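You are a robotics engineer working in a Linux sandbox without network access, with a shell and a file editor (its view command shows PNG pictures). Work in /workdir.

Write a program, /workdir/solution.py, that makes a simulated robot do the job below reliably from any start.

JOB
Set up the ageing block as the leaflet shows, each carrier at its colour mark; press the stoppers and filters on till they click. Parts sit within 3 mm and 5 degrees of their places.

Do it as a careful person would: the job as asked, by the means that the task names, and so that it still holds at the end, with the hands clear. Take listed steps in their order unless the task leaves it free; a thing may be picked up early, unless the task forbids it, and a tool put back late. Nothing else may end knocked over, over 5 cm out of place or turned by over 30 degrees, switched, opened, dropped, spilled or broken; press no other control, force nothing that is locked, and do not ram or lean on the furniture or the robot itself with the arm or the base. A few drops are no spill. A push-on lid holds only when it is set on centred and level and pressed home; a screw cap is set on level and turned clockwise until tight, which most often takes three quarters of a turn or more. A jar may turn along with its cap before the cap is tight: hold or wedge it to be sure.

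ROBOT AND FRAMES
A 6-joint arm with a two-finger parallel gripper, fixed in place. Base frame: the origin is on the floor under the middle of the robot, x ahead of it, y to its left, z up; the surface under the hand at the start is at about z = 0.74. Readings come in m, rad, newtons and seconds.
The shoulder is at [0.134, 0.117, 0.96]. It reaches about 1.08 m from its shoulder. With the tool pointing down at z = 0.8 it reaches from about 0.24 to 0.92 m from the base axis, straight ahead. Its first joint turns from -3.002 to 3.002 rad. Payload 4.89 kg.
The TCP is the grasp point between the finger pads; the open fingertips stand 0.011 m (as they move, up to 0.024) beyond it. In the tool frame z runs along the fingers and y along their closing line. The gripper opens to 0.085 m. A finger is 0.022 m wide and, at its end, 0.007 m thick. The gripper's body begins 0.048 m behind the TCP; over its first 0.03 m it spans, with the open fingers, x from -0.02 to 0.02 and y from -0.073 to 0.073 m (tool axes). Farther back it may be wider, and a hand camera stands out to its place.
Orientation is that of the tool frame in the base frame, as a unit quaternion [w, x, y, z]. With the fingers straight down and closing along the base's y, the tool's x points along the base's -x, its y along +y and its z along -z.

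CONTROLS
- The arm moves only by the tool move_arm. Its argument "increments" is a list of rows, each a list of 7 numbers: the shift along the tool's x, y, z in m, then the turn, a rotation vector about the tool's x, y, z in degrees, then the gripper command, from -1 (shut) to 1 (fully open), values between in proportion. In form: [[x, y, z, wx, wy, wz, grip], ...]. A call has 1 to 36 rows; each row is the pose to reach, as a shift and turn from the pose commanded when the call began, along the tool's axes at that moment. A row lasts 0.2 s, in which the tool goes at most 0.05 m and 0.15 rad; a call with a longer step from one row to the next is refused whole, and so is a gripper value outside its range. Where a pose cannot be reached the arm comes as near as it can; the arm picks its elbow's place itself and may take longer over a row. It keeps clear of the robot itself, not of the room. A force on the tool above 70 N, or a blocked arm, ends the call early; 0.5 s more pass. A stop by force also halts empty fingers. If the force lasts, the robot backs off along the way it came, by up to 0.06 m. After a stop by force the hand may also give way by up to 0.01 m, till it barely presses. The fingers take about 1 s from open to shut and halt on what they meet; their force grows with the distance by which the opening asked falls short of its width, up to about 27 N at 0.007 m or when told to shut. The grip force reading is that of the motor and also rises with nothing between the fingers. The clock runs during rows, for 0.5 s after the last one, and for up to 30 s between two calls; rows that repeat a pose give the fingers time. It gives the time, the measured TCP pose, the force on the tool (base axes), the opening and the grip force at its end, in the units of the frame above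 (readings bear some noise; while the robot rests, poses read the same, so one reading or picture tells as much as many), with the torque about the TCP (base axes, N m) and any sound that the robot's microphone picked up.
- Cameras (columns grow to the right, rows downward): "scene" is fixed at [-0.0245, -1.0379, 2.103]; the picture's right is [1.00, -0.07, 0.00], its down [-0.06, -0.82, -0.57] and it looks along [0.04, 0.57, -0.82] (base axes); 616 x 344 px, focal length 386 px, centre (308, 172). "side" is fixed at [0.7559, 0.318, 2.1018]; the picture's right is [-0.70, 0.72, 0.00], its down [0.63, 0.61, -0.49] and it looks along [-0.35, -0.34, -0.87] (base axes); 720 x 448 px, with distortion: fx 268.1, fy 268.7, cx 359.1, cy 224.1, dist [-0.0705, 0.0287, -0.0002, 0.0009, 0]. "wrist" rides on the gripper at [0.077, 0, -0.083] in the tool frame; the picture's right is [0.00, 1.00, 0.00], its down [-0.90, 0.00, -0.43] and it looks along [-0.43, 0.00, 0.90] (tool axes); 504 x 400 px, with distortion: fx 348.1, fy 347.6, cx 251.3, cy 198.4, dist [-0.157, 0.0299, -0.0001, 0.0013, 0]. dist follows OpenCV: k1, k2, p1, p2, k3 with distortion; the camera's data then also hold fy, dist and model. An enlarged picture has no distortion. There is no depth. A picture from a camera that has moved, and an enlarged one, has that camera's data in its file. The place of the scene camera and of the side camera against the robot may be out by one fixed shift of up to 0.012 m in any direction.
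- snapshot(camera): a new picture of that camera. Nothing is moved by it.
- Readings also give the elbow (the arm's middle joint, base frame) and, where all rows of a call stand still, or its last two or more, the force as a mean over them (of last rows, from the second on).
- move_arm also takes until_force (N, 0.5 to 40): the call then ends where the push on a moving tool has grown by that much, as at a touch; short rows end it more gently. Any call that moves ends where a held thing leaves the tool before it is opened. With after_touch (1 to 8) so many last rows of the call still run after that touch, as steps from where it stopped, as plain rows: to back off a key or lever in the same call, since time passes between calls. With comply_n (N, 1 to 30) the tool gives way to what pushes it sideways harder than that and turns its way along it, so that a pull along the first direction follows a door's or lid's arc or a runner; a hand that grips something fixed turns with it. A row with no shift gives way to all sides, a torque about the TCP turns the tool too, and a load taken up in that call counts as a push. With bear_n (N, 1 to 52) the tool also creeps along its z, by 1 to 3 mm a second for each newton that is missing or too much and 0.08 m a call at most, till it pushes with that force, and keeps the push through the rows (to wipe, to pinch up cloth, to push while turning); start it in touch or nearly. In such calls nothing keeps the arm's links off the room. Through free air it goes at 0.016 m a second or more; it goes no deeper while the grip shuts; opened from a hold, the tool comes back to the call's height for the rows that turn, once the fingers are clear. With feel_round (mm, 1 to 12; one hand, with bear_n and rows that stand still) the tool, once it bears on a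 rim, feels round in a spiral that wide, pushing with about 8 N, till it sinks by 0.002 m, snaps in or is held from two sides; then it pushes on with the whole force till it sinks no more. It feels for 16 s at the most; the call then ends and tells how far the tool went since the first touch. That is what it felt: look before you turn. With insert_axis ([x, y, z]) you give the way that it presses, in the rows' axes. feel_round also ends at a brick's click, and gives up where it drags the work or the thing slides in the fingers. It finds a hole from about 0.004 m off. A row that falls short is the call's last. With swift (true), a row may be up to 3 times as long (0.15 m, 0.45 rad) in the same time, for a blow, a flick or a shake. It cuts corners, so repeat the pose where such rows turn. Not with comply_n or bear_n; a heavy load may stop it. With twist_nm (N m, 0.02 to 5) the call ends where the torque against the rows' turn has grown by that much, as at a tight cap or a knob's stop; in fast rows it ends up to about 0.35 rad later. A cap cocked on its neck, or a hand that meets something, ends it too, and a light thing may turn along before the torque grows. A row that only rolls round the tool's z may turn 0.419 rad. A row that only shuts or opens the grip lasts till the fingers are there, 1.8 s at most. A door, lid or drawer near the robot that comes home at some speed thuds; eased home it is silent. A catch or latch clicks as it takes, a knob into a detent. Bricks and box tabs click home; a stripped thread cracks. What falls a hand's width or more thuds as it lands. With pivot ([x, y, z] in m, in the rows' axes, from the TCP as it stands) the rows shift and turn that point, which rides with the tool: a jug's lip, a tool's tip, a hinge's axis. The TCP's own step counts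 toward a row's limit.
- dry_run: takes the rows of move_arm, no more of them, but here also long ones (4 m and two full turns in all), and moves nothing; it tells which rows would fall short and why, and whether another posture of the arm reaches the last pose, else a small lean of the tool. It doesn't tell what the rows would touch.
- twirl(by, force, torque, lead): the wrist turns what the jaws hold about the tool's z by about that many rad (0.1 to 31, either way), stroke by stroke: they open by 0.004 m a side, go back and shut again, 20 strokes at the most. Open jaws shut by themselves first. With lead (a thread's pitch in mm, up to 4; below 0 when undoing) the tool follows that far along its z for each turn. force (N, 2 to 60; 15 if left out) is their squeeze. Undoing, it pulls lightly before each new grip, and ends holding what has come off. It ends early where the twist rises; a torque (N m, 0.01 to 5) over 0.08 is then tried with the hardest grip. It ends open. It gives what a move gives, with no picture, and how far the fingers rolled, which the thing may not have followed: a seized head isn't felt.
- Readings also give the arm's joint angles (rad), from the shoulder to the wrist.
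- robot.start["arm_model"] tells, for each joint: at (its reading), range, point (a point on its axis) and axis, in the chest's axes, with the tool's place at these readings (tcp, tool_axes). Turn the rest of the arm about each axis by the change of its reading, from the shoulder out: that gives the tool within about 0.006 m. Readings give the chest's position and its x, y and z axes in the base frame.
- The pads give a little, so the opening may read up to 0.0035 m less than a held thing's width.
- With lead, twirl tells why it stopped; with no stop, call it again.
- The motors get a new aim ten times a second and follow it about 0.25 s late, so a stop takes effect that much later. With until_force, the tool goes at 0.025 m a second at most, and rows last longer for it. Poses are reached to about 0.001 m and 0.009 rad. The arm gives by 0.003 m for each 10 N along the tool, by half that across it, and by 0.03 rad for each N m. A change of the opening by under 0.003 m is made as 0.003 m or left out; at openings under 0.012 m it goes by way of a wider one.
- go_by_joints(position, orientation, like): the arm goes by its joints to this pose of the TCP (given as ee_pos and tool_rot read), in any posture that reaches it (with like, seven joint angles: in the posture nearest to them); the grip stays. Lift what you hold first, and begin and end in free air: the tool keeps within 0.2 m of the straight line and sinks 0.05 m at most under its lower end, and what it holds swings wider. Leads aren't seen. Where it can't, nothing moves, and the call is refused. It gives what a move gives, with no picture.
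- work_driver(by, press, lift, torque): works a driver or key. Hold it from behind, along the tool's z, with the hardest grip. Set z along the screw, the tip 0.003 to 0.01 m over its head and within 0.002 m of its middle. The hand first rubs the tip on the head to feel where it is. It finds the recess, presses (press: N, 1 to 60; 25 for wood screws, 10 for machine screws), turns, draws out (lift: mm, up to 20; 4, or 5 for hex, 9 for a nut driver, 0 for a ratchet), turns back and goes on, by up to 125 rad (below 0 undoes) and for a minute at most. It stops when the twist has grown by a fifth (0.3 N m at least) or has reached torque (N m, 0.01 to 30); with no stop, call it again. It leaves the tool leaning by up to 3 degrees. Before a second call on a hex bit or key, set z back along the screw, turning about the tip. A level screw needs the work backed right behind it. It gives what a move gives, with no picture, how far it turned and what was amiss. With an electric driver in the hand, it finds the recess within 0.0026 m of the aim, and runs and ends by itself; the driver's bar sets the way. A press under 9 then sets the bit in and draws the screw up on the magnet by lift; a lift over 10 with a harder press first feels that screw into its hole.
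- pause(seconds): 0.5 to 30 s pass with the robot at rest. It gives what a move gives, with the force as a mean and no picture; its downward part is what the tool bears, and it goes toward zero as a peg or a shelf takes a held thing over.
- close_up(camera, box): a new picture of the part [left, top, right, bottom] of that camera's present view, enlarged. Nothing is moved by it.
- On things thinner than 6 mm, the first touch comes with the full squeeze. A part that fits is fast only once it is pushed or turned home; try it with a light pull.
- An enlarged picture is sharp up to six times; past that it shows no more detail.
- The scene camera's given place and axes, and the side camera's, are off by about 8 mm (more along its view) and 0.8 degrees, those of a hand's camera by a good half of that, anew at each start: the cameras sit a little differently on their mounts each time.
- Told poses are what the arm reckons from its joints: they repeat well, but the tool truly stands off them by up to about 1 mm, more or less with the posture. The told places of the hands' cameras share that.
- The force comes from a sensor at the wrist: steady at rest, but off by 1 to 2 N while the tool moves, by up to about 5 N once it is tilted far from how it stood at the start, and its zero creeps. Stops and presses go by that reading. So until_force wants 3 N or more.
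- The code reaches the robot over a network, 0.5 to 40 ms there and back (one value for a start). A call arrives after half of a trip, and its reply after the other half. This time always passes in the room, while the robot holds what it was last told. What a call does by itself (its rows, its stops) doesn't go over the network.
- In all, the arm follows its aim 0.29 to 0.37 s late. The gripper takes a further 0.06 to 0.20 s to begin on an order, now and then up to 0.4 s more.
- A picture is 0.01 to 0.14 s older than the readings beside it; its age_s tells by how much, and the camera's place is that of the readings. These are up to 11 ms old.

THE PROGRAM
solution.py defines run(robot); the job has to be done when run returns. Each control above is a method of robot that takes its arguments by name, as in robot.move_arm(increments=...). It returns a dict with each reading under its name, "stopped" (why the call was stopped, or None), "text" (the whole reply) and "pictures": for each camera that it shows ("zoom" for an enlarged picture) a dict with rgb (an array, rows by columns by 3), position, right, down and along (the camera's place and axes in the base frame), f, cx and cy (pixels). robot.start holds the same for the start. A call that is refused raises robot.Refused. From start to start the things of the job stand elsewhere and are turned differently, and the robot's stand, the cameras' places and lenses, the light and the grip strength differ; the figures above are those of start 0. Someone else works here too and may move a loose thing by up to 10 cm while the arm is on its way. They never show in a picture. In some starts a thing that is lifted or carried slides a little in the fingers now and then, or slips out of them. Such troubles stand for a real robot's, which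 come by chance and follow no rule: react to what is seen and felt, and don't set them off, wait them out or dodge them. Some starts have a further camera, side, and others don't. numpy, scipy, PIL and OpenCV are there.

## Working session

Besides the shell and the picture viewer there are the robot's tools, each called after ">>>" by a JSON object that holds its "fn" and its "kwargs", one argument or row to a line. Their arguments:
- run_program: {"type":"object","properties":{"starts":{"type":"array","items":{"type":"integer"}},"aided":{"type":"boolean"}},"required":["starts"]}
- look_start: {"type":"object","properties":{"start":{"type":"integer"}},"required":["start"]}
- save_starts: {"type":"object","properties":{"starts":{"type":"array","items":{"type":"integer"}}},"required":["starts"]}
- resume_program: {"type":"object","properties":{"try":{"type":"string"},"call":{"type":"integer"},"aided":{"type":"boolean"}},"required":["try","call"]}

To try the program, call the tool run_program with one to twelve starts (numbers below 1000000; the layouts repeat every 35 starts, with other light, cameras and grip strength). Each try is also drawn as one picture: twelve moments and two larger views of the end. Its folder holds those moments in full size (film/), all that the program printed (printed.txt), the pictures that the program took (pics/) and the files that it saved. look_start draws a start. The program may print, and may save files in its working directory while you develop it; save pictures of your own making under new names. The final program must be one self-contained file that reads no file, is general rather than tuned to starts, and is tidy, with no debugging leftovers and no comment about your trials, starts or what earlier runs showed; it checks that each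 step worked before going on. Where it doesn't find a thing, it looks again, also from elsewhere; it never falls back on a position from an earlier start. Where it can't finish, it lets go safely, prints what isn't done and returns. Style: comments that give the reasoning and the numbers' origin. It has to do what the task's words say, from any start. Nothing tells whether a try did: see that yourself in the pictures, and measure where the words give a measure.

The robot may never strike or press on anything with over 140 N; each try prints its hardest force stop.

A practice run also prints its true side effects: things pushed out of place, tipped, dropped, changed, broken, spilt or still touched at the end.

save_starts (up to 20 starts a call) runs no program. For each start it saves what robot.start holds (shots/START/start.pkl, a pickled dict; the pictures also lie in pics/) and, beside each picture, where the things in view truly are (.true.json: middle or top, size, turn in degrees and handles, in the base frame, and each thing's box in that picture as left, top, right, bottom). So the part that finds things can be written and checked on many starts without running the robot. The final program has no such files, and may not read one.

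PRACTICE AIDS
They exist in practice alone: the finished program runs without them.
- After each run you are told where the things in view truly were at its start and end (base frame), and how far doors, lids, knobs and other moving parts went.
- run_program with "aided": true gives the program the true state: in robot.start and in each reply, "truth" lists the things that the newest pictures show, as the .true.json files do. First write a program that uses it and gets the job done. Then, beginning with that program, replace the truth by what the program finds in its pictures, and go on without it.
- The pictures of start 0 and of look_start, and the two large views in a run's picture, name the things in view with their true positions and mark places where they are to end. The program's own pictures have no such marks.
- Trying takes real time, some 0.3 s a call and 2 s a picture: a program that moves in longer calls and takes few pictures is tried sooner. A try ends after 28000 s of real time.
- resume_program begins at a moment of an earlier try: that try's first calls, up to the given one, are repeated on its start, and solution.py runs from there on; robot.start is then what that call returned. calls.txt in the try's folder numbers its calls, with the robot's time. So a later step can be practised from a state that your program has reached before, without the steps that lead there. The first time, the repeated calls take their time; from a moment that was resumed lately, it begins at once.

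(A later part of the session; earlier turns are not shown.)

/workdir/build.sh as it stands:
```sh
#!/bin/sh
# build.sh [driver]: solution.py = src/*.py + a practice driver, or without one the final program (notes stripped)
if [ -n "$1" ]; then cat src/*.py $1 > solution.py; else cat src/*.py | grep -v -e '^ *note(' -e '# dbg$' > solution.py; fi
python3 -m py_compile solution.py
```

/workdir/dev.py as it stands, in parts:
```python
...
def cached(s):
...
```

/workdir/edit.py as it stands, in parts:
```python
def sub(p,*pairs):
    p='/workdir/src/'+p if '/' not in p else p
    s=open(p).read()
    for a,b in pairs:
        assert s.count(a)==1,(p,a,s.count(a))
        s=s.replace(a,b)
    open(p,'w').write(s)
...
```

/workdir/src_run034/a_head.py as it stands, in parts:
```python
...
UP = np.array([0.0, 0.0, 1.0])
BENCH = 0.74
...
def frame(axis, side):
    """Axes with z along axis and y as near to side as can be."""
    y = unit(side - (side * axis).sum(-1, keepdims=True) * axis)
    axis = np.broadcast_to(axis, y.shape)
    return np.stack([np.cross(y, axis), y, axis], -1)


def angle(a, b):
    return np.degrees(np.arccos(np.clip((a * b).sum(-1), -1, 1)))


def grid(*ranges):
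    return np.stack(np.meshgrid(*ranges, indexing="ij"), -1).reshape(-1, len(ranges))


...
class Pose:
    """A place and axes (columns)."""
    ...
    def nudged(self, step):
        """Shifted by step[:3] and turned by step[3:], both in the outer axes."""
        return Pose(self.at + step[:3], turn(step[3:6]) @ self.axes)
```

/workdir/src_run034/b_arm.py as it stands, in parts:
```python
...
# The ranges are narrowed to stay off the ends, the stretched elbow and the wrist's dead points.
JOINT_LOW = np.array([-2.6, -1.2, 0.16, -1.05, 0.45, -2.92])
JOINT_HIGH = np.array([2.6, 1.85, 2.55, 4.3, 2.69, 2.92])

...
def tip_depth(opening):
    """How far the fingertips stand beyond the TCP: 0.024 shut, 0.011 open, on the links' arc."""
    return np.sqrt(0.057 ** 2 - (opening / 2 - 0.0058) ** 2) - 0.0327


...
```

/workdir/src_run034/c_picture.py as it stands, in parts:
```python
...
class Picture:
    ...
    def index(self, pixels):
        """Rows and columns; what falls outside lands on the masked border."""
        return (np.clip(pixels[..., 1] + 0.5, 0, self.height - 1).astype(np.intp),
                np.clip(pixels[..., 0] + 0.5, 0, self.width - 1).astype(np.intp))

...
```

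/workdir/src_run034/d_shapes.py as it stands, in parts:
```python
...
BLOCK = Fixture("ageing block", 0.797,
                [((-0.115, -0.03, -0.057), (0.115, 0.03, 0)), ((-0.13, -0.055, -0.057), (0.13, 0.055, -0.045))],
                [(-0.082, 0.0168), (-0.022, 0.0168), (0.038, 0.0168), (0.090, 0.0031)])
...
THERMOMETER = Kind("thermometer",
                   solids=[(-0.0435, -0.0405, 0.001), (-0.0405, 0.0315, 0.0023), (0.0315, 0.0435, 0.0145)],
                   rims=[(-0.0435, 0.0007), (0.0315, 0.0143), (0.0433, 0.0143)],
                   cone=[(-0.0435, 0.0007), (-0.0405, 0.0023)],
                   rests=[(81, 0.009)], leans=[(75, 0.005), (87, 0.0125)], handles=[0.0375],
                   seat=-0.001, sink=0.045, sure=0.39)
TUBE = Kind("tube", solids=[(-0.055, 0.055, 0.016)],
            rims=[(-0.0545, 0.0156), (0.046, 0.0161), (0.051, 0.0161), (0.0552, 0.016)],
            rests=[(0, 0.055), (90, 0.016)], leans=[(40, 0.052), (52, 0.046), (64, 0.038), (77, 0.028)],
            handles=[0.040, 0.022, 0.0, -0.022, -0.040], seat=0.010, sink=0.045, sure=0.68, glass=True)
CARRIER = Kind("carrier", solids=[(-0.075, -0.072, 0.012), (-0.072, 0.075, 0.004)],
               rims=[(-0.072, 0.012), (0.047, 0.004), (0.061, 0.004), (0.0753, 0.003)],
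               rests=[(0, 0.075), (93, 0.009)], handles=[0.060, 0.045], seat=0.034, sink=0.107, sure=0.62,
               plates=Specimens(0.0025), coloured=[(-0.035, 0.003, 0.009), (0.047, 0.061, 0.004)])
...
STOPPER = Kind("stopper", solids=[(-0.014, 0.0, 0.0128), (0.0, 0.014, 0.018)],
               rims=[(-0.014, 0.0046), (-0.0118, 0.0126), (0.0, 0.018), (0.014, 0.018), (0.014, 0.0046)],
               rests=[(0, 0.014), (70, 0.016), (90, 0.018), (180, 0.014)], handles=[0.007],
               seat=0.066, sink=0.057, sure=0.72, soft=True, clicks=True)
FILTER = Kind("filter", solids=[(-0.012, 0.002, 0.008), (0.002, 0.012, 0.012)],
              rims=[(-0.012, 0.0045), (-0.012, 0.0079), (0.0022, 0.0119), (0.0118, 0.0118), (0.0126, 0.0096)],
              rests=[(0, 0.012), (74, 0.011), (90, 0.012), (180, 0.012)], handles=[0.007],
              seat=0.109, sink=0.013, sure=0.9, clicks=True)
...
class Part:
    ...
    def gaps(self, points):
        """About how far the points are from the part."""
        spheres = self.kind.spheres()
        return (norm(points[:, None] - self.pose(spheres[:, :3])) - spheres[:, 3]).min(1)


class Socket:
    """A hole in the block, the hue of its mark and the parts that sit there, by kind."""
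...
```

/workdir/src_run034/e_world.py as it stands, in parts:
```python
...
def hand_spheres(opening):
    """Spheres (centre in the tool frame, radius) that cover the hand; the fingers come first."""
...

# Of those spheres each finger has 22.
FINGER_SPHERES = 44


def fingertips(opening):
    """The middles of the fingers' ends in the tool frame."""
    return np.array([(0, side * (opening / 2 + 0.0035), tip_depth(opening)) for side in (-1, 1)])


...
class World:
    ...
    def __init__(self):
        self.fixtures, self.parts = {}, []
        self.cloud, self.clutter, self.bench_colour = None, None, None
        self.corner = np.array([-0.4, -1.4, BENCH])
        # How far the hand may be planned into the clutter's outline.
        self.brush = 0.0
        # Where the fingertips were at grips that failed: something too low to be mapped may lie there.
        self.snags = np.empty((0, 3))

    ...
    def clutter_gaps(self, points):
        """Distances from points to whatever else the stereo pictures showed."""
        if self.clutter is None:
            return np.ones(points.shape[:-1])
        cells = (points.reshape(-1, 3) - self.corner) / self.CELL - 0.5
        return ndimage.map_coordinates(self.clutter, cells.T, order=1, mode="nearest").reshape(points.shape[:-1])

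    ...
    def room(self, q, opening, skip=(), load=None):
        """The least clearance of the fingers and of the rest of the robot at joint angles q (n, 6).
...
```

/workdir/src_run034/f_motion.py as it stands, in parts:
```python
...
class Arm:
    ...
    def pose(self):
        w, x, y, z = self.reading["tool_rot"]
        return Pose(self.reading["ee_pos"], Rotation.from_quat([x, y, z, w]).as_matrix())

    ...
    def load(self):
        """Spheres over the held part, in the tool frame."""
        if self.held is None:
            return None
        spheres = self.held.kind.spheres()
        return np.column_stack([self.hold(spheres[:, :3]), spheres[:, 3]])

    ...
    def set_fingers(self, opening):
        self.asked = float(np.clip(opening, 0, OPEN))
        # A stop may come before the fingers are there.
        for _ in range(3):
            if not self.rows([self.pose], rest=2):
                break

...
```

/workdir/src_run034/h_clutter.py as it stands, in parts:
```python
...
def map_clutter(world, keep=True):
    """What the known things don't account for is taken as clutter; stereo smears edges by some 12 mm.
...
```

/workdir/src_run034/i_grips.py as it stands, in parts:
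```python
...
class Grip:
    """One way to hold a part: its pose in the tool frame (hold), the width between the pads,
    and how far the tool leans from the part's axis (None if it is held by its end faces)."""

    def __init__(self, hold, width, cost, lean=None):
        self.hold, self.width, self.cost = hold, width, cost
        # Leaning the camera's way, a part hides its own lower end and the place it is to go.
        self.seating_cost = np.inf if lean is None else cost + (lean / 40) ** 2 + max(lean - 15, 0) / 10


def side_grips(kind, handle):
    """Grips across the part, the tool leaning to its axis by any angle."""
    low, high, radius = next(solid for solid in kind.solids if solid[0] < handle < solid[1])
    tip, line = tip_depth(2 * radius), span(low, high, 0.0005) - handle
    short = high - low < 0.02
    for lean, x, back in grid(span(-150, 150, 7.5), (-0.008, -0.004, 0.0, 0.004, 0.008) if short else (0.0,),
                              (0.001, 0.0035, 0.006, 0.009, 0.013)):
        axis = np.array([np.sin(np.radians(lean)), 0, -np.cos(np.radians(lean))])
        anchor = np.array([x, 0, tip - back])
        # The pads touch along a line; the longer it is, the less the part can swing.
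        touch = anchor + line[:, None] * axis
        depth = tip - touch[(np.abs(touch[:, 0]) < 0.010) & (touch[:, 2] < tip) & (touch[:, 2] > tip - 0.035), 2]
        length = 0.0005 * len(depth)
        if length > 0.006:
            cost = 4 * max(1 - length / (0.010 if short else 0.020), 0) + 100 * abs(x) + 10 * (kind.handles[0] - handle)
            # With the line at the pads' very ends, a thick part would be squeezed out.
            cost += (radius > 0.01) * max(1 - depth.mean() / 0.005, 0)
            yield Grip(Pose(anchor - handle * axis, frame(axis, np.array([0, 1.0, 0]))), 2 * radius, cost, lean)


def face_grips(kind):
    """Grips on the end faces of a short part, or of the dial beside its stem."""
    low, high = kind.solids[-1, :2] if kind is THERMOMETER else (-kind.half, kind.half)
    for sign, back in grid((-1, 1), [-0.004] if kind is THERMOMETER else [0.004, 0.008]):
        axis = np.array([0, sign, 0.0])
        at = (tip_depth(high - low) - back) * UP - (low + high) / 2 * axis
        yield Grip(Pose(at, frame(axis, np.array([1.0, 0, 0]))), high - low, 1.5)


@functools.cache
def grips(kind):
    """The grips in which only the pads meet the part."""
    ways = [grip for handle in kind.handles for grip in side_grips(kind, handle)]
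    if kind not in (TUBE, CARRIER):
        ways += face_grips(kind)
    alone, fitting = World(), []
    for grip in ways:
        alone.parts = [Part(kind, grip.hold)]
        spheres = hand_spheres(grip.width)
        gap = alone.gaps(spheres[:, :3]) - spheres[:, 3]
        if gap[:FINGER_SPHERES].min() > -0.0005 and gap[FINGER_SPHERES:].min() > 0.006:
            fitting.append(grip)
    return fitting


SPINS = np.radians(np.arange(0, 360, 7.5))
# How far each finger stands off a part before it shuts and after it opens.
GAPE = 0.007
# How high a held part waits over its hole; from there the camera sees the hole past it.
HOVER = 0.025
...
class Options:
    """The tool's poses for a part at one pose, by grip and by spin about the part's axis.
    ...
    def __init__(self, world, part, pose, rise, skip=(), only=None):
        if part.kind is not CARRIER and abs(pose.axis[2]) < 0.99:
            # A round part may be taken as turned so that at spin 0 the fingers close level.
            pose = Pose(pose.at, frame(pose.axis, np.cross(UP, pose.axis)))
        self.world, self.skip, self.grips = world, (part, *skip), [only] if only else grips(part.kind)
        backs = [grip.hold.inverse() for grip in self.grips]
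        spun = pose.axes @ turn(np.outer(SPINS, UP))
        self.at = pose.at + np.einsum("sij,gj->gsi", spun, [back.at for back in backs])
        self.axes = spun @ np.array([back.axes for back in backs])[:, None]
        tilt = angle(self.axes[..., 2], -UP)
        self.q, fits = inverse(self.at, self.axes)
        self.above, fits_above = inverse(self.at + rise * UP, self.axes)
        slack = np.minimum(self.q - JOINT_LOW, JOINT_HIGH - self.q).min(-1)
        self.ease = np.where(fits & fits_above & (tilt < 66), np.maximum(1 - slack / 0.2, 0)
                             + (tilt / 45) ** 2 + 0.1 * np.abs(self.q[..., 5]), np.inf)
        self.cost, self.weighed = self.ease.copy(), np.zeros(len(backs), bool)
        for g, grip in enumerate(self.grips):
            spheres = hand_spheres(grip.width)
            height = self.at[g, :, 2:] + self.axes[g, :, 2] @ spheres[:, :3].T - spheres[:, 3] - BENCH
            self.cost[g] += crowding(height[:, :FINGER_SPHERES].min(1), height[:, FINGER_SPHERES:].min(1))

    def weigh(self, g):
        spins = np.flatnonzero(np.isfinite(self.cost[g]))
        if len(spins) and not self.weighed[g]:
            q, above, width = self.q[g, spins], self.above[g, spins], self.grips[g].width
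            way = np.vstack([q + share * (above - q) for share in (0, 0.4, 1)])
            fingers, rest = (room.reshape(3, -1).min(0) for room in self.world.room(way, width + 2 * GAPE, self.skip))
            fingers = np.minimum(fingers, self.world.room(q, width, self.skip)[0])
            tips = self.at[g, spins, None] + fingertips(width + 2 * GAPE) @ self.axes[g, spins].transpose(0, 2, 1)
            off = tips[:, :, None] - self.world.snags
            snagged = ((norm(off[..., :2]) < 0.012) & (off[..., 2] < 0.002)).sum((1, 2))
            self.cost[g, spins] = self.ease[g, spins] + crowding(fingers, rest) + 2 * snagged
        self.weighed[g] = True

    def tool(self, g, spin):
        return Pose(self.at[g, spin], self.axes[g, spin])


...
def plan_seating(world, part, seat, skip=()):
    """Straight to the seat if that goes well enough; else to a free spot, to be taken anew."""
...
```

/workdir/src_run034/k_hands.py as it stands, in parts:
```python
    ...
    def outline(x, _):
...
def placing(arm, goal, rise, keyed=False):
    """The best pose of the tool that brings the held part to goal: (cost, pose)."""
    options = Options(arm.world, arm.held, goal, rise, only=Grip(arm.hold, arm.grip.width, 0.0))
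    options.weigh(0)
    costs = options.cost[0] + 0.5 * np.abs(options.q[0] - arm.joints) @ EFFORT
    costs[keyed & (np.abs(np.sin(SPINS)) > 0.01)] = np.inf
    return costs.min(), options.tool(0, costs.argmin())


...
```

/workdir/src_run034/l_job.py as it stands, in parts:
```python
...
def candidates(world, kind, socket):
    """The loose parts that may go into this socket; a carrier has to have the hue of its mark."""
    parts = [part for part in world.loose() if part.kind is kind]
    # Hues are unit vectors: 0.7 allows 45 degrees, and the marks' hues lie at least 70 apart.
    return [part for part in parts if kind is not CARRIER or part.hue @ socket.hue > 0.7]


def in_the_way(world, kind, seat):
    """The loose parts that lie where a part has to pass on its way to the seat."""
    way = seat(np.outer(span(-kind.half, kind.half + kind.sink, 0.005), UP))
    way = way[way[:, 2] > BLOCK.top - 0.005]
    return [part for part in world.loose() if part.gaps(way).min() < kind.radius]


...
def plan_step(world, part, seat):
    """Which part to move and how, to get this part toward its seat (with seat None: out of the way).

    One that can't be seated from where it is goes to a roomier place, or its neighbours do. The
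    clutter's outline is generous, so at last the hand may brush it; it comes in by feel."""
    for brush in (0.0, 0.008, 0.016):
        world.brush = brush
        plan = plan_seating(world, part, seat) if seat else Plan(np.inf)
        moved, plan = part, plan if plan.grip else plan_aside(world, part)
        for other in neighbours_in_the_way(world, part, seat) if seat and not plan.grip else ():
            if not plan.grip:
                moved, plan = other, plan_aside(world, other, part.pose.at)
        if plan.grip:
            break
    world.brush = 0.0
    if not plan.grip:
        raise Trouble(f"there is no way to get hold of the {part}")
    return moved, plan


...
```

```bash
cd /workdir && cat > t44.py <<'E'
import dev
from dev import *
for s in (19,):
    w,cloud=cached(s); w.cloud=cloud; map_clutter(w)
    th=[p for p in w.parts if p.kind is THERMOMETER][0]; w.parts=[th]; p0=th.pose
    print({f.name:(p.at,p.axes[:,0]) for f,p in w.fixtures.items()}, p0(0.0375*UP))
    rng=np.random.default_rng(1)
    for k in range(3):
        th.pose=p0.nudged(np.r_[rng.normal(0,.0015,2),rng.normal(0,.0005),0,0,rng.normal(0,.03)])
        print(th.pose.at-p0.at,angle(th.pose.axis,p0.axis))
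        o=Options(w,th,th.pose,0.05)
        for g in (339,343,344,348):
          for sp in (0,47):
            t=o.tool(g,sp); wd=o.grips[g].width
            sph=hand_spheres(wd+2*GAPE); c=t(sph[:,:3])
            a=w.gaps(c,(th,))-sph[:,3]; b=c[:,2]-BENCH-sph[:,3]; cl=w.clutter_gaps(c)-sph[:,3]
            print('  ',g,sp,'ease %.2f cost %.2f'%(o.ease[g,sp],o.cost[g,sp]),'fingers: things %.1f bench %.1f clutter %.1f'%tuple(1000*v[:44].min() for v in (a,b,cl)),' rest %.1f %.1f %.1f'%tuple(1000*v[44:].min() for v in (a,b,cl)))
E
time python3 t44.py; grep -i "thermo" runs/034_start54/log.txt; ls runs/034_start54/film
```

```text
{'ageing block': (array([ 0.8645, -0.2165,  0.7973]), array([ 0.0493, -0.9988,  0.    ])), 'tube board': (array([0.8239, 0.0473, 0.7787]), array([-0.0212, -0.9998,  0.    ])), 'carrier board': (array([ 0.8008, -0.5116,  0.7783]), array([ 0.0441, -0.999 ,  0.    ]))} [ 0.8761 -0.6369  0.755 ]
[0.0005 0.0012 0.0002] 2.2081927473831167
   339 0 ease 1.70 cost 1.70 fingers: things 5.1 bench 12.2 clutter 79.0  rest 29.5 67.8 57.0
   339 47 ease 1.38 cost 1.38 fingers: things -1.1 bench 8.5 clutter 79.0  rest 27.9 66.2 57.0
   343 0 ease 1.69 cost 1.69 fingers: things 4.0 bench 11.9 clutter 79.0  rest 29.2 67.5 57.0
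   343 47 ease 1.37 cost 1.37 fingers: things -1.9 bench 8.2 clutter 79.0  rest 27.6 65.9 57.0
   344 0 ease 1.70 cost 1.70 fingers: things 2.4 bench 9.8 clutter 79.0  rest 27.2 65.5 57.0
   344 47 ease 1.37 cost 1.45 fingers: things -3.6 bench 6.2 clutter 79.0  rest 25.6 63.9 57.0
   348 0 ease 1.69 cost 1.69 fingers: things 1.3 bench 9.6 clutter 79.0  rest 26.9 65.2 57.0
   348 47 ease 1.37 cost 1.48 fingers: things -4.3 bench 6.0 clutter 79.0  rest 25.3 63.6 57.0
[ 0.0014  0.0007 -0.0003] 0.9847028401336191
   339 0 ease inf cost inf fingers: things 4.1 bench 11.7 clutter 79.0  rest 29.1 67.4 57.0
   339 47 ease 1.66 cost 1.66 fingers: things -1.8 bench 8.1 clutter 79.0  rest 27.4 65.8 57.0
   343 0 ease inf cost inf fingers: things 3.1 bench 11.4 clutter 79.0  rest 28.8 67.1 57.0
   343 47 ease 1.66 cost 1.66 fingers: things -2.5 bench 7.8 clutter 79.0  rest 27.2 65.5 57.0
   344 0 ease inf cost inf fingers: things 1.4 bench 9.4 clutter 79.0  rest 26.7 65.0 57.0
   344 47 ease 1.66 cost 1.81 fingers: things -4.4 bench 5.8 clutter 79.0  rest 25.2 63.5 57.0
   348 0 ease inf cost inf fingers: things 0.4 bench 9.1 clutter 79.0  rest 26.5 64.8 57.0
   348 47 ease 1.65 cost 1.85 fingers: things -4.9 bench 5.5 clutter 79.0  rest 24.9 63.2 57.0
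[0.0005 0.0004 0.    ] 0.9264035121773123
   339 0 ease inf cost inf fingers: things 4.1 bench 12.0 clutter 79.0  rest 29.3 67.6 57.0
   339 47 ease 1.66 cost 1.66 fingers: things -1.7 bench 8.4 clutter 79.0  rest 27.7 66.0 57.0
   343 0 ease inf cost inf fingers: things 3.1 bench 11.7 clutter 79.0  rest 29.1 67.4 57.0
   343 47 ease 1.65 cost 1.65 fingers: things -2.3 bench 8.1 clutter 79.0  rest 27.5 65.8 57.0
   344 0 ease inf cost inf fingers: things 1.4 bench 9.7 clutter 79.0  rest 27.0 65.3 57.0
   344 47 ease 1.66 cost 1.75 fingers: things -4.2 bench 6.1 clutter 79.0  rest 25.4 63.7 57.0
   348 0 ease inf cost inf fingers: things 0.5 bench 9.4 clutter 79.0  rest 26.7 65.1 57.0
   348 47 ease 1.65 cost 1.79 fingers: things -4.6 bench 5.8 clutter 79.0  rest 25.2 63.5 57.0
259 candidate thermometer 0.4627 [ 0.893 -0.667  0.749] 
271 inspect thermometer 0.6742 [ 0.894 -0.669  0.749] 81.06 0.001957 
278 inspect thermometer 0.6599 [ 0.894 -0.669  0.749] 80.83 0.000692 
321 inspect thermometer 0.6832 [ 0.893 -0.668  0.75 ] 81.05 0.0007386 
321 plan thermometer 7.312 True 3.449 29.35 52.5 
330 hover thermometer [0.841] 0.0009029 True [n003]
335 grip thermometer 0.0286 0.029 3.449 43.3 [-1.  -0.6  1. ] 
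335 taken thermometer 0.8189 [-0.255  0.763 -0.321] [ 0.207 -0.005 -0.79 ] [0.001 0.   ] [n004]
348 held thermometer 0.7807 [-0.502 -0.376  0.031] [-0.077 -0.51   0.053] first 0.7807 other 0.7846 [n005]
374 sits thermometer [0.844 0.813] [-0.426  0.962  0.878] 3.483 [n007]
00_0s.png
01_50s.png
02_73s.png
03_124s.png
04_164s.png
05_271s.png
06_344s.png
07_477s.png
08_588s.png
09_815s.png
10_959s.png
11_1065s.png
real	0m1.351s
user	0m1.459s
sys	0m0.072s
```

```bash
cd /workdir && python3 - <<'E'
import pickle,glob,numpy as np
R=[]
for d in sorted(glob.glob('shots/*/start.pkl')):
    s=pickle.load(open(d,'rb')); R.append(np.array(s['arm_model']['range']).ravel())
R=np.array(R); print(R.min(0).round(3)); print(R.max(0).round(3))
E
grep -n "GAPE\|SPINS\|brush" src/*.py; head -c 1500 runs/034_start44/calls.txt
```

```text
[-2.967  2.967 -1.658  1.955  0.     0.     0.035  2.862 -1.152  4.765
 -2.967  2.967 -3.054  3.054]
[-2.967  2.967 -1.658  1.955  0.     0.     0.035  2.862 -1.152  4.765
 -2.967  2.967 -3.054  3.054]
src/e_world.py:47:        self.brush = 0.0
src/e_world.py:124:        other = self.clutter_gaps(centres) - radii + self.brush
src/i_grips.py:60:SPINS = np.radians(np.arange(0, 360, 7.5))
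src/i_grips.py:62:GAPE = 0.007
src/i_grips.py:85:        spun = pose.axes @ turn(np.outer(SPINS, UP))
src/i_grips.py:105:            fingers, rest = (room.reshape(3, -1).min(0) for room in self.world.room(way, width + 2 * GAPE, self.skip))
src/i_grips.py:107:            tips = self.at[g, spins, None] + fingertips(width + 2 * GAPE) @ self.axes[g, spins].transpose(0, 2, 1)
src/i_grips.py:128:    barred = np.where(keyed & (np.abs(np.sin(SPINS[:, None] - SPINS)) > 0.01), np.inf, 0)
src/k_hands.py:63:    arm.set_fingers(grip.width + 2 * GAPE)
src/k_hands.py:112:    arm.set_fingers(max(arm.grip.width, arm.opening) + 2 * GAPE)
src/k_hands.py:145:    costs[keyed & (np.abs(np.sin(SPINS)) > 0.01)] = np.inf
src/l_job.py:51:    clutter's outline is generous, so at last the hand may brush it; it comes in by feel."""
src/l_job.py:52:    for brush in (0.0, 0.008, 0.016):
src/l_job.py:53:        world.brush = brush
src/l_job.py:61:    world.brush = 0.0
1 2.1 s move_arm
2 2.1 s snapshot
3 6.7 s move_arm
4 6.8 s snapshot
5 8.4 s move_arm
6 8.4 s snapshot
7 10.1 s move_arm
8 10.1 s snapshot
9 11.9 s move_arm
10 12.0 s snapshot
11 13.6 s move_arm
12 13.6 s snapshot
13 15.4 s move_arm
14 15.5 s snapshot
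15 17.1 s move_arm
16 17.1 s snapshot
17 18.8 s move_arm
18 18.8 s snapshot
19 20.5 s move_arm
20 20.5 s snapshot
21 22.6 s move_arm
22 22.6 s snapshot
23 24.1 s move_arm
24 24.1 s snapshot
25 25.5 s move_arm
26 25.6 s snapshot
27 27.2 s move_arm
28 27.2 s snapshot
29 28.6 s move_arm
30 28.7 s snapshot
31 30.1 s move_arm
32 30.2 s snapshot
33 31.6 s move_arm
34 31.6 s snapshot
35 44.0 s move_arm
36 44.0 s close_up
37 46.4 s move_arm
38 46.4 s close_up
39 48.9 s move_arm
40 48.9 s close_up
41 51.0 s move_arm
42 51.1 s close_up
43 53.2 s move_arm
44 53.2 s close_up
45 55.5 s move_arm
46 55.5 s close_up
47 57.9 s move_arm
48 57.9 s close_up
49 59.2 s move_arm
50 62.9 s move_arm
51 62.9 s snapshot
52 64.6 s move_arm
53 64.6 s snapshot
54 66.2 s move_arm
55 66.3 s snapshot
56 67.9 s move_arm
57 67.9 s snapshot
58 69.6 s move_arm
59 69.6 s snapshot
60 71.3 s move_arm
61 71.3 s snapshot
62 73.0 s move_arm
63 73.0 s snapshot
64 74.6 s move_arm
65 74.7 s snapshot
66 76.3 s move_arm
67 76.3 s snapshot
68 78.4 s move_arm
69 78.4 s snapshot
70 79.9 s move_arm
71 79.9 s snapshot
72 81.4 s move_arm
73 81.4 s snapshot
74 82.8 s move_arm
75 82.9 s snapshot
76 84.5 s move_arm
77 84.5 s snapshot
78 86.0 s move_arm
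79 86.0 s snapshot
80 87.4 s move
```

```bash
cd /workdir && python3 - <<'E'
from edit import *
sub('b_arm.py',("0.45, -2.92])","0.45, -3.0])"),("2.69, 2.92])","2.69, 3.0])"))
sub('e_world.py',('''        # How far the hand may be planned into the clutter's outline.
        self.brush = 0.0
''','''        # How far the hand may be planned into the clutter's outline, and how wide it is planned to open.
        self.brush, self.gape = 0.0, GAPE
'''),
('''# Of those spheres each finger has 22.
FINGER_SPHERES = 44
''','''# Of those spheres each finger has 22.
FINGER_SPHERES = 44
# How far each finger stands off a part before it shuts and after it opens, where there is room for that.
GAPE = 0.007
'''))
sub('i_grips.py',
('''    and how far the tool leans from the part's axis (None if it is held by its end faces)."""

    def __init__(self, hold, width, cost, lean=None):
        self.hold, self.width, self.cost = hold, width, cost
''','''    how far each stands off when open (gape), and how far the tool leans from the part's axis
    (None if it is held by its end faces)."""

    def __init__(self, hold, width, gape, cost=0.0, lean=None):
        self.hold, self.width, self.gape, self.cost = hold, width, gape, cost
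        self.opened = width + 2 * gape
'''),
("def side_grips(kind, handle):","def side_grips(kind, handle, gape):"),
("""            yield Grip(Pose(anchor - handle * axis, frame(axis, np.array([0, 1.0, 0]))), 2 * radius, cost, lean)
""","""            yield Grip(Pose(anchor - handle * axis, frame(axis, np.array([0, 1.0, 0]))), 2 * radius, gape, cost, lean)
"""),
("def face_grips(kind):","def face_grips(kind, gape):"),
("""    for sign, back in grid((-1, 1), [-0.004] if kind is THERMOMETER else [0.004, 0.008]):
        axis = np.array([0, sign, 0.0])
        at = (tip_depth(high - low) - back) * UP - (low + high) / 2 * axis
        yield Grip(Pose(at, frame(axis, np.array([1.0, 0, 0]))), high - low, 1.5)
""","""    for sign, x, back in grid((-1, 1), (-0.005, 0, 0.005), [-0.004] if kind is THERMOMETER else [0.004, 0.008]):
        axis = np.array([0, sign, 0.0])
        at = np.array([x, 0, tip_depth(high - low) - back]) - (low + high) / 2 * axis
        yield Grip(Pose(at, frame(axis, np.array([1.0, 0, 0]))), high - low, gape, 1.5 + 200 * abs(x))
"""),
("def grips(kind):","def grips(kind, gape):"),
("side_grips(kind, handle)]","side_grips(kind, handle, gape)]"),
("ways += face_grips(kind)","ways += face_grips(kind, gape)"),
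("""# How far each finger stands off a part before it shuts and after it opens.
GAPE = 0.007
""",""),
("""        self.world, self.skip, self.grips = world, (part, *skip), [only] if only else grips(part.kind)
""","""        self.world, self.skip, self.grips = world, (part, *skip), [only] if only else grips(part.kind, world.gape)
"""),
("""            q, above, width = self.q[g, spins], self.above[g, spins], self.grips[g].width
""","""            q, above, grip = self.q[g, spins], self.above[g, spins], self.grips[g]
"""),
("self.world.room(way, width + 2 * GAPE, self.skip))","self.world.room(way, grip.opened, self.skip))"),
("self.world.room(q, width, self.skip)","self.world.room(q, grip.width, self.skip)"),
("fingertips(width + 2 * GAPE)","fingertips(grip.opened)"))
sub('k_hands.py',("arm.set_fingers(grip.width + 2 * GAPE)","arm.set_fingers(grip.opened)"),
("max(arm.grip.width, arm.opening) + 2 * GAPE)","max(arm.grip.width, arm.opening) + 2 * arm.grip.gape)"),
("only=Grip(arm.hold, arm.grip.width, 0.0))","only=Grip(arm.hold, arm.grip.width, arm.grip.gape))"))
sub('l_job.py',('''    One that can't be seated from where it is goes to a roomier place, or its neighbours do. The
    clutter's outline is generous, so at last the hand may brush it; it comes in by feel."""
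    for brush in (0.0, 0.008, 0.016):
        world.brush = brush
''','''    One that can't be seated from where it is goes to a roomier place, or its neighbours do. Failing
    that, the fingers open less; and since the clutter's outline is generous, at last the hand may
    brush it. It comes in by feel."""
    for world.brush, world.gape in ((0.0, GAPE), (0.0, GAPE / 2), (0.008, GAPE / 2), (0.016, GAPE / 2)):
'''),("    world.brush = 0.0\n","    world.brush, world.gape = 0.0, GAPE\n"))
E
cat > t44.py <<'E'
import dev
from dev import *
W={}
for s in (9,19,12,25,11,2):
    w,cloud=cached(s); w.cloud=cloud; map_clutter(w)
    th=[p for p in w.parts if p.kind is THERMOMETER][0]; w.parts=[th]; W[s]=(w,th,th.pose)
def trial(label,gape):
    out=[]; t=time.time()
    for s,(w,th,p0) in W.items():
        rng=np.random.default_rng(1); cnt=[]; w.gape=gape
        for k in range(6):
            th.pose=p0.nudged(np.r_[rng.normal(0,.0015,2),rng.normal(0,.0005),0,0,rng.normal(0,.03)])
            o=Options(w,th,th.pose,0.05)
            for g in range(len(o.grips)): o.weigh(g)
            cnt.append(int(np.isfinite(o.cost).sum()))
        out.append((s,cnt))
    print(label,out,round(time.time()-t),flush=True)
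trial('base',.007); trial('narrow',.0035)
dev.SPINS=np.radians(np.arange(0,360,3.75)); trial('fine',.007); trial('fine narrow',.0035)
E
time python3 t44.py
```

```text
base [(9, [13, 4, 4, 3, 3, 5]), (19, [15, 4, 5, 3, 6, 5]), (12, [18, 18, 18, 18, 18, 18]), (25, [25, 29, 32, 34, 25, 40]), (11, [44, 24, 24, 24, 20, 37]), (2, [284, 224, 246, 236, 227, 286])] 5
narrow [(9, [21, 6, 10, 5, 5, 11]), (19, [21, 5, 7, 3, 8, 6]), (12, [18, 18, 18, 18, 18, 18]), (25, [29, 33, 44, 40, 27, 72]), (11, [59, 27, 36, 27, 24, 57]), (2, [288, 240, 259, 252, 241, 302])] 5
fine [(9, [19, 7, 7, 8, 8, 14]), (19, [24, 12, 14, 10, 11, 13]), (12, [37, 35, 35, 35, 35, 35]), (25, [36, 41, 43, 45, 34, 65]), (11, [94, 53, 60, 57, 54, 84]), (2, [560, 452, 494, 482, 458, 561])] 7
fine narrow [(9, [41, 15, 25, 16, 12, 32]), (19, [36, 17, 20, 10, 18, 15]), (12, [37, 35, 35, 35, 35, 37]), (25, [60, 63, 78, 70, 53, 112]), (11, [122, 66, 86, 72, 70, 111]), (2, [579, 480, 521, 506, 480, 598])] 7
real	0m29.094s
user	0m29.144s
sys	0m0.239s
```

```bash
cd /workdir && cat > plansim.py <<'E'
"offline: plan the whole job from perturbed true poses"
from dev import *
import sys
def sim(s,seed,move=0.0):
    rng=np.random.default_rng(seed)
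    w,cloud=cached(s); w.cloud=cloud; map_clutter(w)
    for p in w.parts:
        p.pose=p.pose.nudged(np.r_[rng.normal(0,.001,2),rng.normal(0,.0005),0,0,rng.normal(0,.02)])
    names="b1 b2 b3 hole".split(); *bores,hole=[Socket(n,x) for n,x in zip(names,BLOCK.holes[:,0])]
    for p,b in zip([p for p in w.parts if p.kind is CARRIER],bores): p.hue=b.hue=np.eye(3)[bores.index(b)]
    log=[]
    for kind,socket in [(THERMOMETER,hole)]+[(k,b) for k in (TUBE,CARRIER,STOPPER,FILTER) for b in bores]:
        seat=socket.seat(w.fixtures[BLOCK],kind)
        for n in range(8):
            parts=candidates(w,kind,socket); first=in_the_way(w,kind,seat) or parts
            part=min(first,key=lambda p:plan_seating(w,p,seat).cost) if len(first)>1 else first[0]
            try: part,plan=plan_step(w,part,seat if part in parts else None)
            except Trouble as t: log.append(f'FAIL {kind.name}'); break
            part.pose=plan.drop*plan.grip.hold
            if plan.grip.gape<GAPE: log.append(f'narrow {part}')
            if plan.seating: part.placed=True; socket.parts[kind]=part; break
            log.append(f'move {part}'[:9])
            part.pose=part.pose.nudged(np.r_[rng.normal(0,.001,2),0,0,0,rng.normal(0,.02)])
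        else: log.append(f'LOOP {kind.name}')
    return log
for s in map(int,sys.argv[2:]):
    for seed in range(int(sys.argv[1])): print(s,seed,sim(s,seed),flush=True)
E
(OMP_NUM_THREADS=1 timeout 560 python3 plansim.py 4 9 12 14 > ps1.txt &  OMP_NUM_THREADS=1 timeout 560 python3 plansim.py 4 19 25 7 > ps2.txt; wait); cat ps1.txt ps2.txt
```

```text
9 0 []
9 1 ['move carr', 'move carr', 'move ther']
9 2 ['move carr', 'move ther']
9 3 ['move carr', 'move carr', 'move ther', 'move ther']
12 0 ['move ther']
12 1 ['move ther']
12 2 ['move ther']
12 3 ['move ther']
14 0 ['narrow tube', 'move tube']
14 1 ['narrow tube', 'move tube']
14 2 ['narrow tube', 'move tube']
14 3 ['narrow tube', 'move tube']
19 0 ['move carr']
19 1 ['move carr', 'move tube']
19 2 ['move carr', 'move tube']
19 3 ['move carr', 'move tube']
25 0 ['move carr', 'move ther', 'move stop']
25 1 ['move carr', 'move ther', 'move stop']
25 2 ['move carr', 'move ther', 'move stop']
25 3 ['move carr', 'move ther', 'move stop']
7 0 ['move tube', 'move tube']
7 1 ['move tube', 'move tube']
7 2 ['move tube', 'move tube']
7 3 ['move tube', 'move tube']
```

```bash
cd /workdir
grep -n "gape\|GAPE" src/*.py; grep -v doubtful runs/032_start14/log.txt | grep -i "tube" | head -30
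```

```text
src/e_world.py:22:GAPE = 0.007
src/e_world.py:49:        self.brush, self.gape = 0.0, GAPE
src/i_grips.py:7:    how far each stands off when open (gape), and how far the tool leans from the part's axis
src/i_grips.py:10:    def __init__(self, hold, width, gape, cost=0.0, lean=None):
src/i_grips.py:11:        self.hold, self.width, self.gape, self.cost = hold, width, gape, cost
src/i_grips.py:12:        self.opened = width + 2 * gape
src/i_grips.py:17:def side_grips(kind, handle, gape):
src/i_grips.py:34:            yield Grip(Pose(anchor - handle * axis, frame(axis, np.array([0, 1.0, 0]))), 2 * radius, gape, cost, lean)
src/i_grips.py:37:def face_grips(kind, gape):
src/i_grips.py:43:        yield Grip(Pose(at, frame(axis, np.array([1.0, 0, 0]))), high - low, gape, 1.5 + 200 * abs(x))
src/i_grips.py:47:def grips(kind, gape):
src/i_grips.py:49:    ways = [grip for handle in kind.handles for grip in side_grips(kind, handle, gape)]
src/i_grips.py:51:        ways += face_grips(kind, gape)
src/i_grips.py:83:        self.world, self.skip, self.grips = world, (part, *skip), [only] if only else grips(part.kind, world.gape)
src/k_hands.py:112:    arm.set_fingers(max(arm.grip.width, arm.opening) + 2 * arm.grip.gape)
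src/k_hands.py:142:    options = Options(arm.world, arm.held, goal, rise, only=Grip(arm.hold, arm.grip.width, arm.grip.gape))
src/l_job.py:53:    for world.brush, world.gape in ((0.0, GAPE), (0.0, GAPE / 2), (0.008, GAPE / 2), (0.016, GAPE / 2)):
src/l_job.py:61:    world.brush, world.gape = 0.0, GAPE
184 candidate tube 0.809 [0.603 0.13  0.795] 
194 inspect tube 1.074 [0.603 0.13  0.796] 0.02046 0.001448 
194 candidate tube 1.012 [ 0.642 -0.167  0.796] 
205 inspect tube 1.15 [ 0.642 -0.168  0.795] 0.03231 0.00283 
241 inspect tube 0.9535 [0.881 0.078 0.754] 88 0.005784 
325 inspect tube 1.034 [0.603 0.13  0.795] 0.0926 0.0002853 
325 plan tube 0.006638 True 0 0.0926 5.263e-06 
331 hover tube [0.761] 0.0004274 True [n006]
336 grip tube 0.0317 0.032 0 26.9 [-0.3 -0.6 -0.1] 
336 taken tube 0.6932 [-0.012 -0.13  -0.003] [-0.207  0.02  -0.324] [0.003 0.   ] [n007]
343 held tube 0.7211 [-0.257  0.046 -0.756] [-0.09   0.047  0.045] first 0.7211 other 0.743 [n008]
367 sits tube [0.9   0.668] [-0.043 -0.101  0.907] 0.09651 [n010]
376 inspect tube 1.128 [ 0.642 -0.168  0.795] 0.1386 0.0002971 
376 plan tube 0.002286 True 0 0.1386 5.263e-06 
381 hover tube [0.743] 0.0002727 True [n011]
386 grip tube 0.032 0.032 0 26.6 [-0.1  0.1 -0.3] 
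386 taken tube 0.7257 [-0.491 -0.568 -0.01 ] [-0.435 -0.056  1.866] [0.004 0.   ] [n012]
392 held tube 0.6907 [0.15  0.234 0.081] [-0.123  0.073  0.089] first 0.6907 other 0.6908 [n013]
416 sits tube [0.836 0.643] [-0.618 -0.95   0.785] 0.2226 [n015]
422 inspect tube 0.9678 [0.881 0.078 0.754] 88.25 0.0005772 
521 inspect tube 0.9525 [0.881 0.077 0.754] 88.11 0.001023 
521 plan tube 7.667 False -97.5 9.392 10.59 
530 hover tube [0.548] 0.001292 True [n018]
535 grip tube 0.0307 0.032 -97.5 27.5 [-0.5 -0.1 -0.2] 
535 taken tube 0.4977 [-1.698  0.406  0.241] [-0.015 -0.002 -0.091] [-0.012  0.   ] [n019]
552 set down tube [ 0.075 -0.165 -1.741] stopped in row 8: the force on the tool changed by as much as was asked; the commanded pose now lies on the row's line, as far along as the tool got 
562 inspect tube 0.9821 [ 0.639 -0.264  0.756] 89.75 0.004399 
568 inspect tube 1.013 [ 0.639 -0.264  0.756] 89.72 0.0002454 
568 plan tube 3.374 True -37.5 52.22 37.5 
580 hover tube [0.666] 0.0003575 True [n020]
```

```bash
cd /workdir && python3 - <<'E'
from edit import *
sub('l_job.py',('''    for world.brush, world.gape in ((0.0, GAPE), (0.0, GAPE / 2), (0.008, GAPE / 2), (0.016, GAPE / 2)):
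''','''    for brush, gape in ((0.0, GAPE), (0.0, GAPE / 2), (0.008, GAPE / 2), (0.016, GAPE / 2)):
        world.brush, world.gape = brush, gape
'''))
E
./build.sh drv/log.py && rm -rf src_run035 && cp -r src src_run035 && echo built
```

```text
built
```

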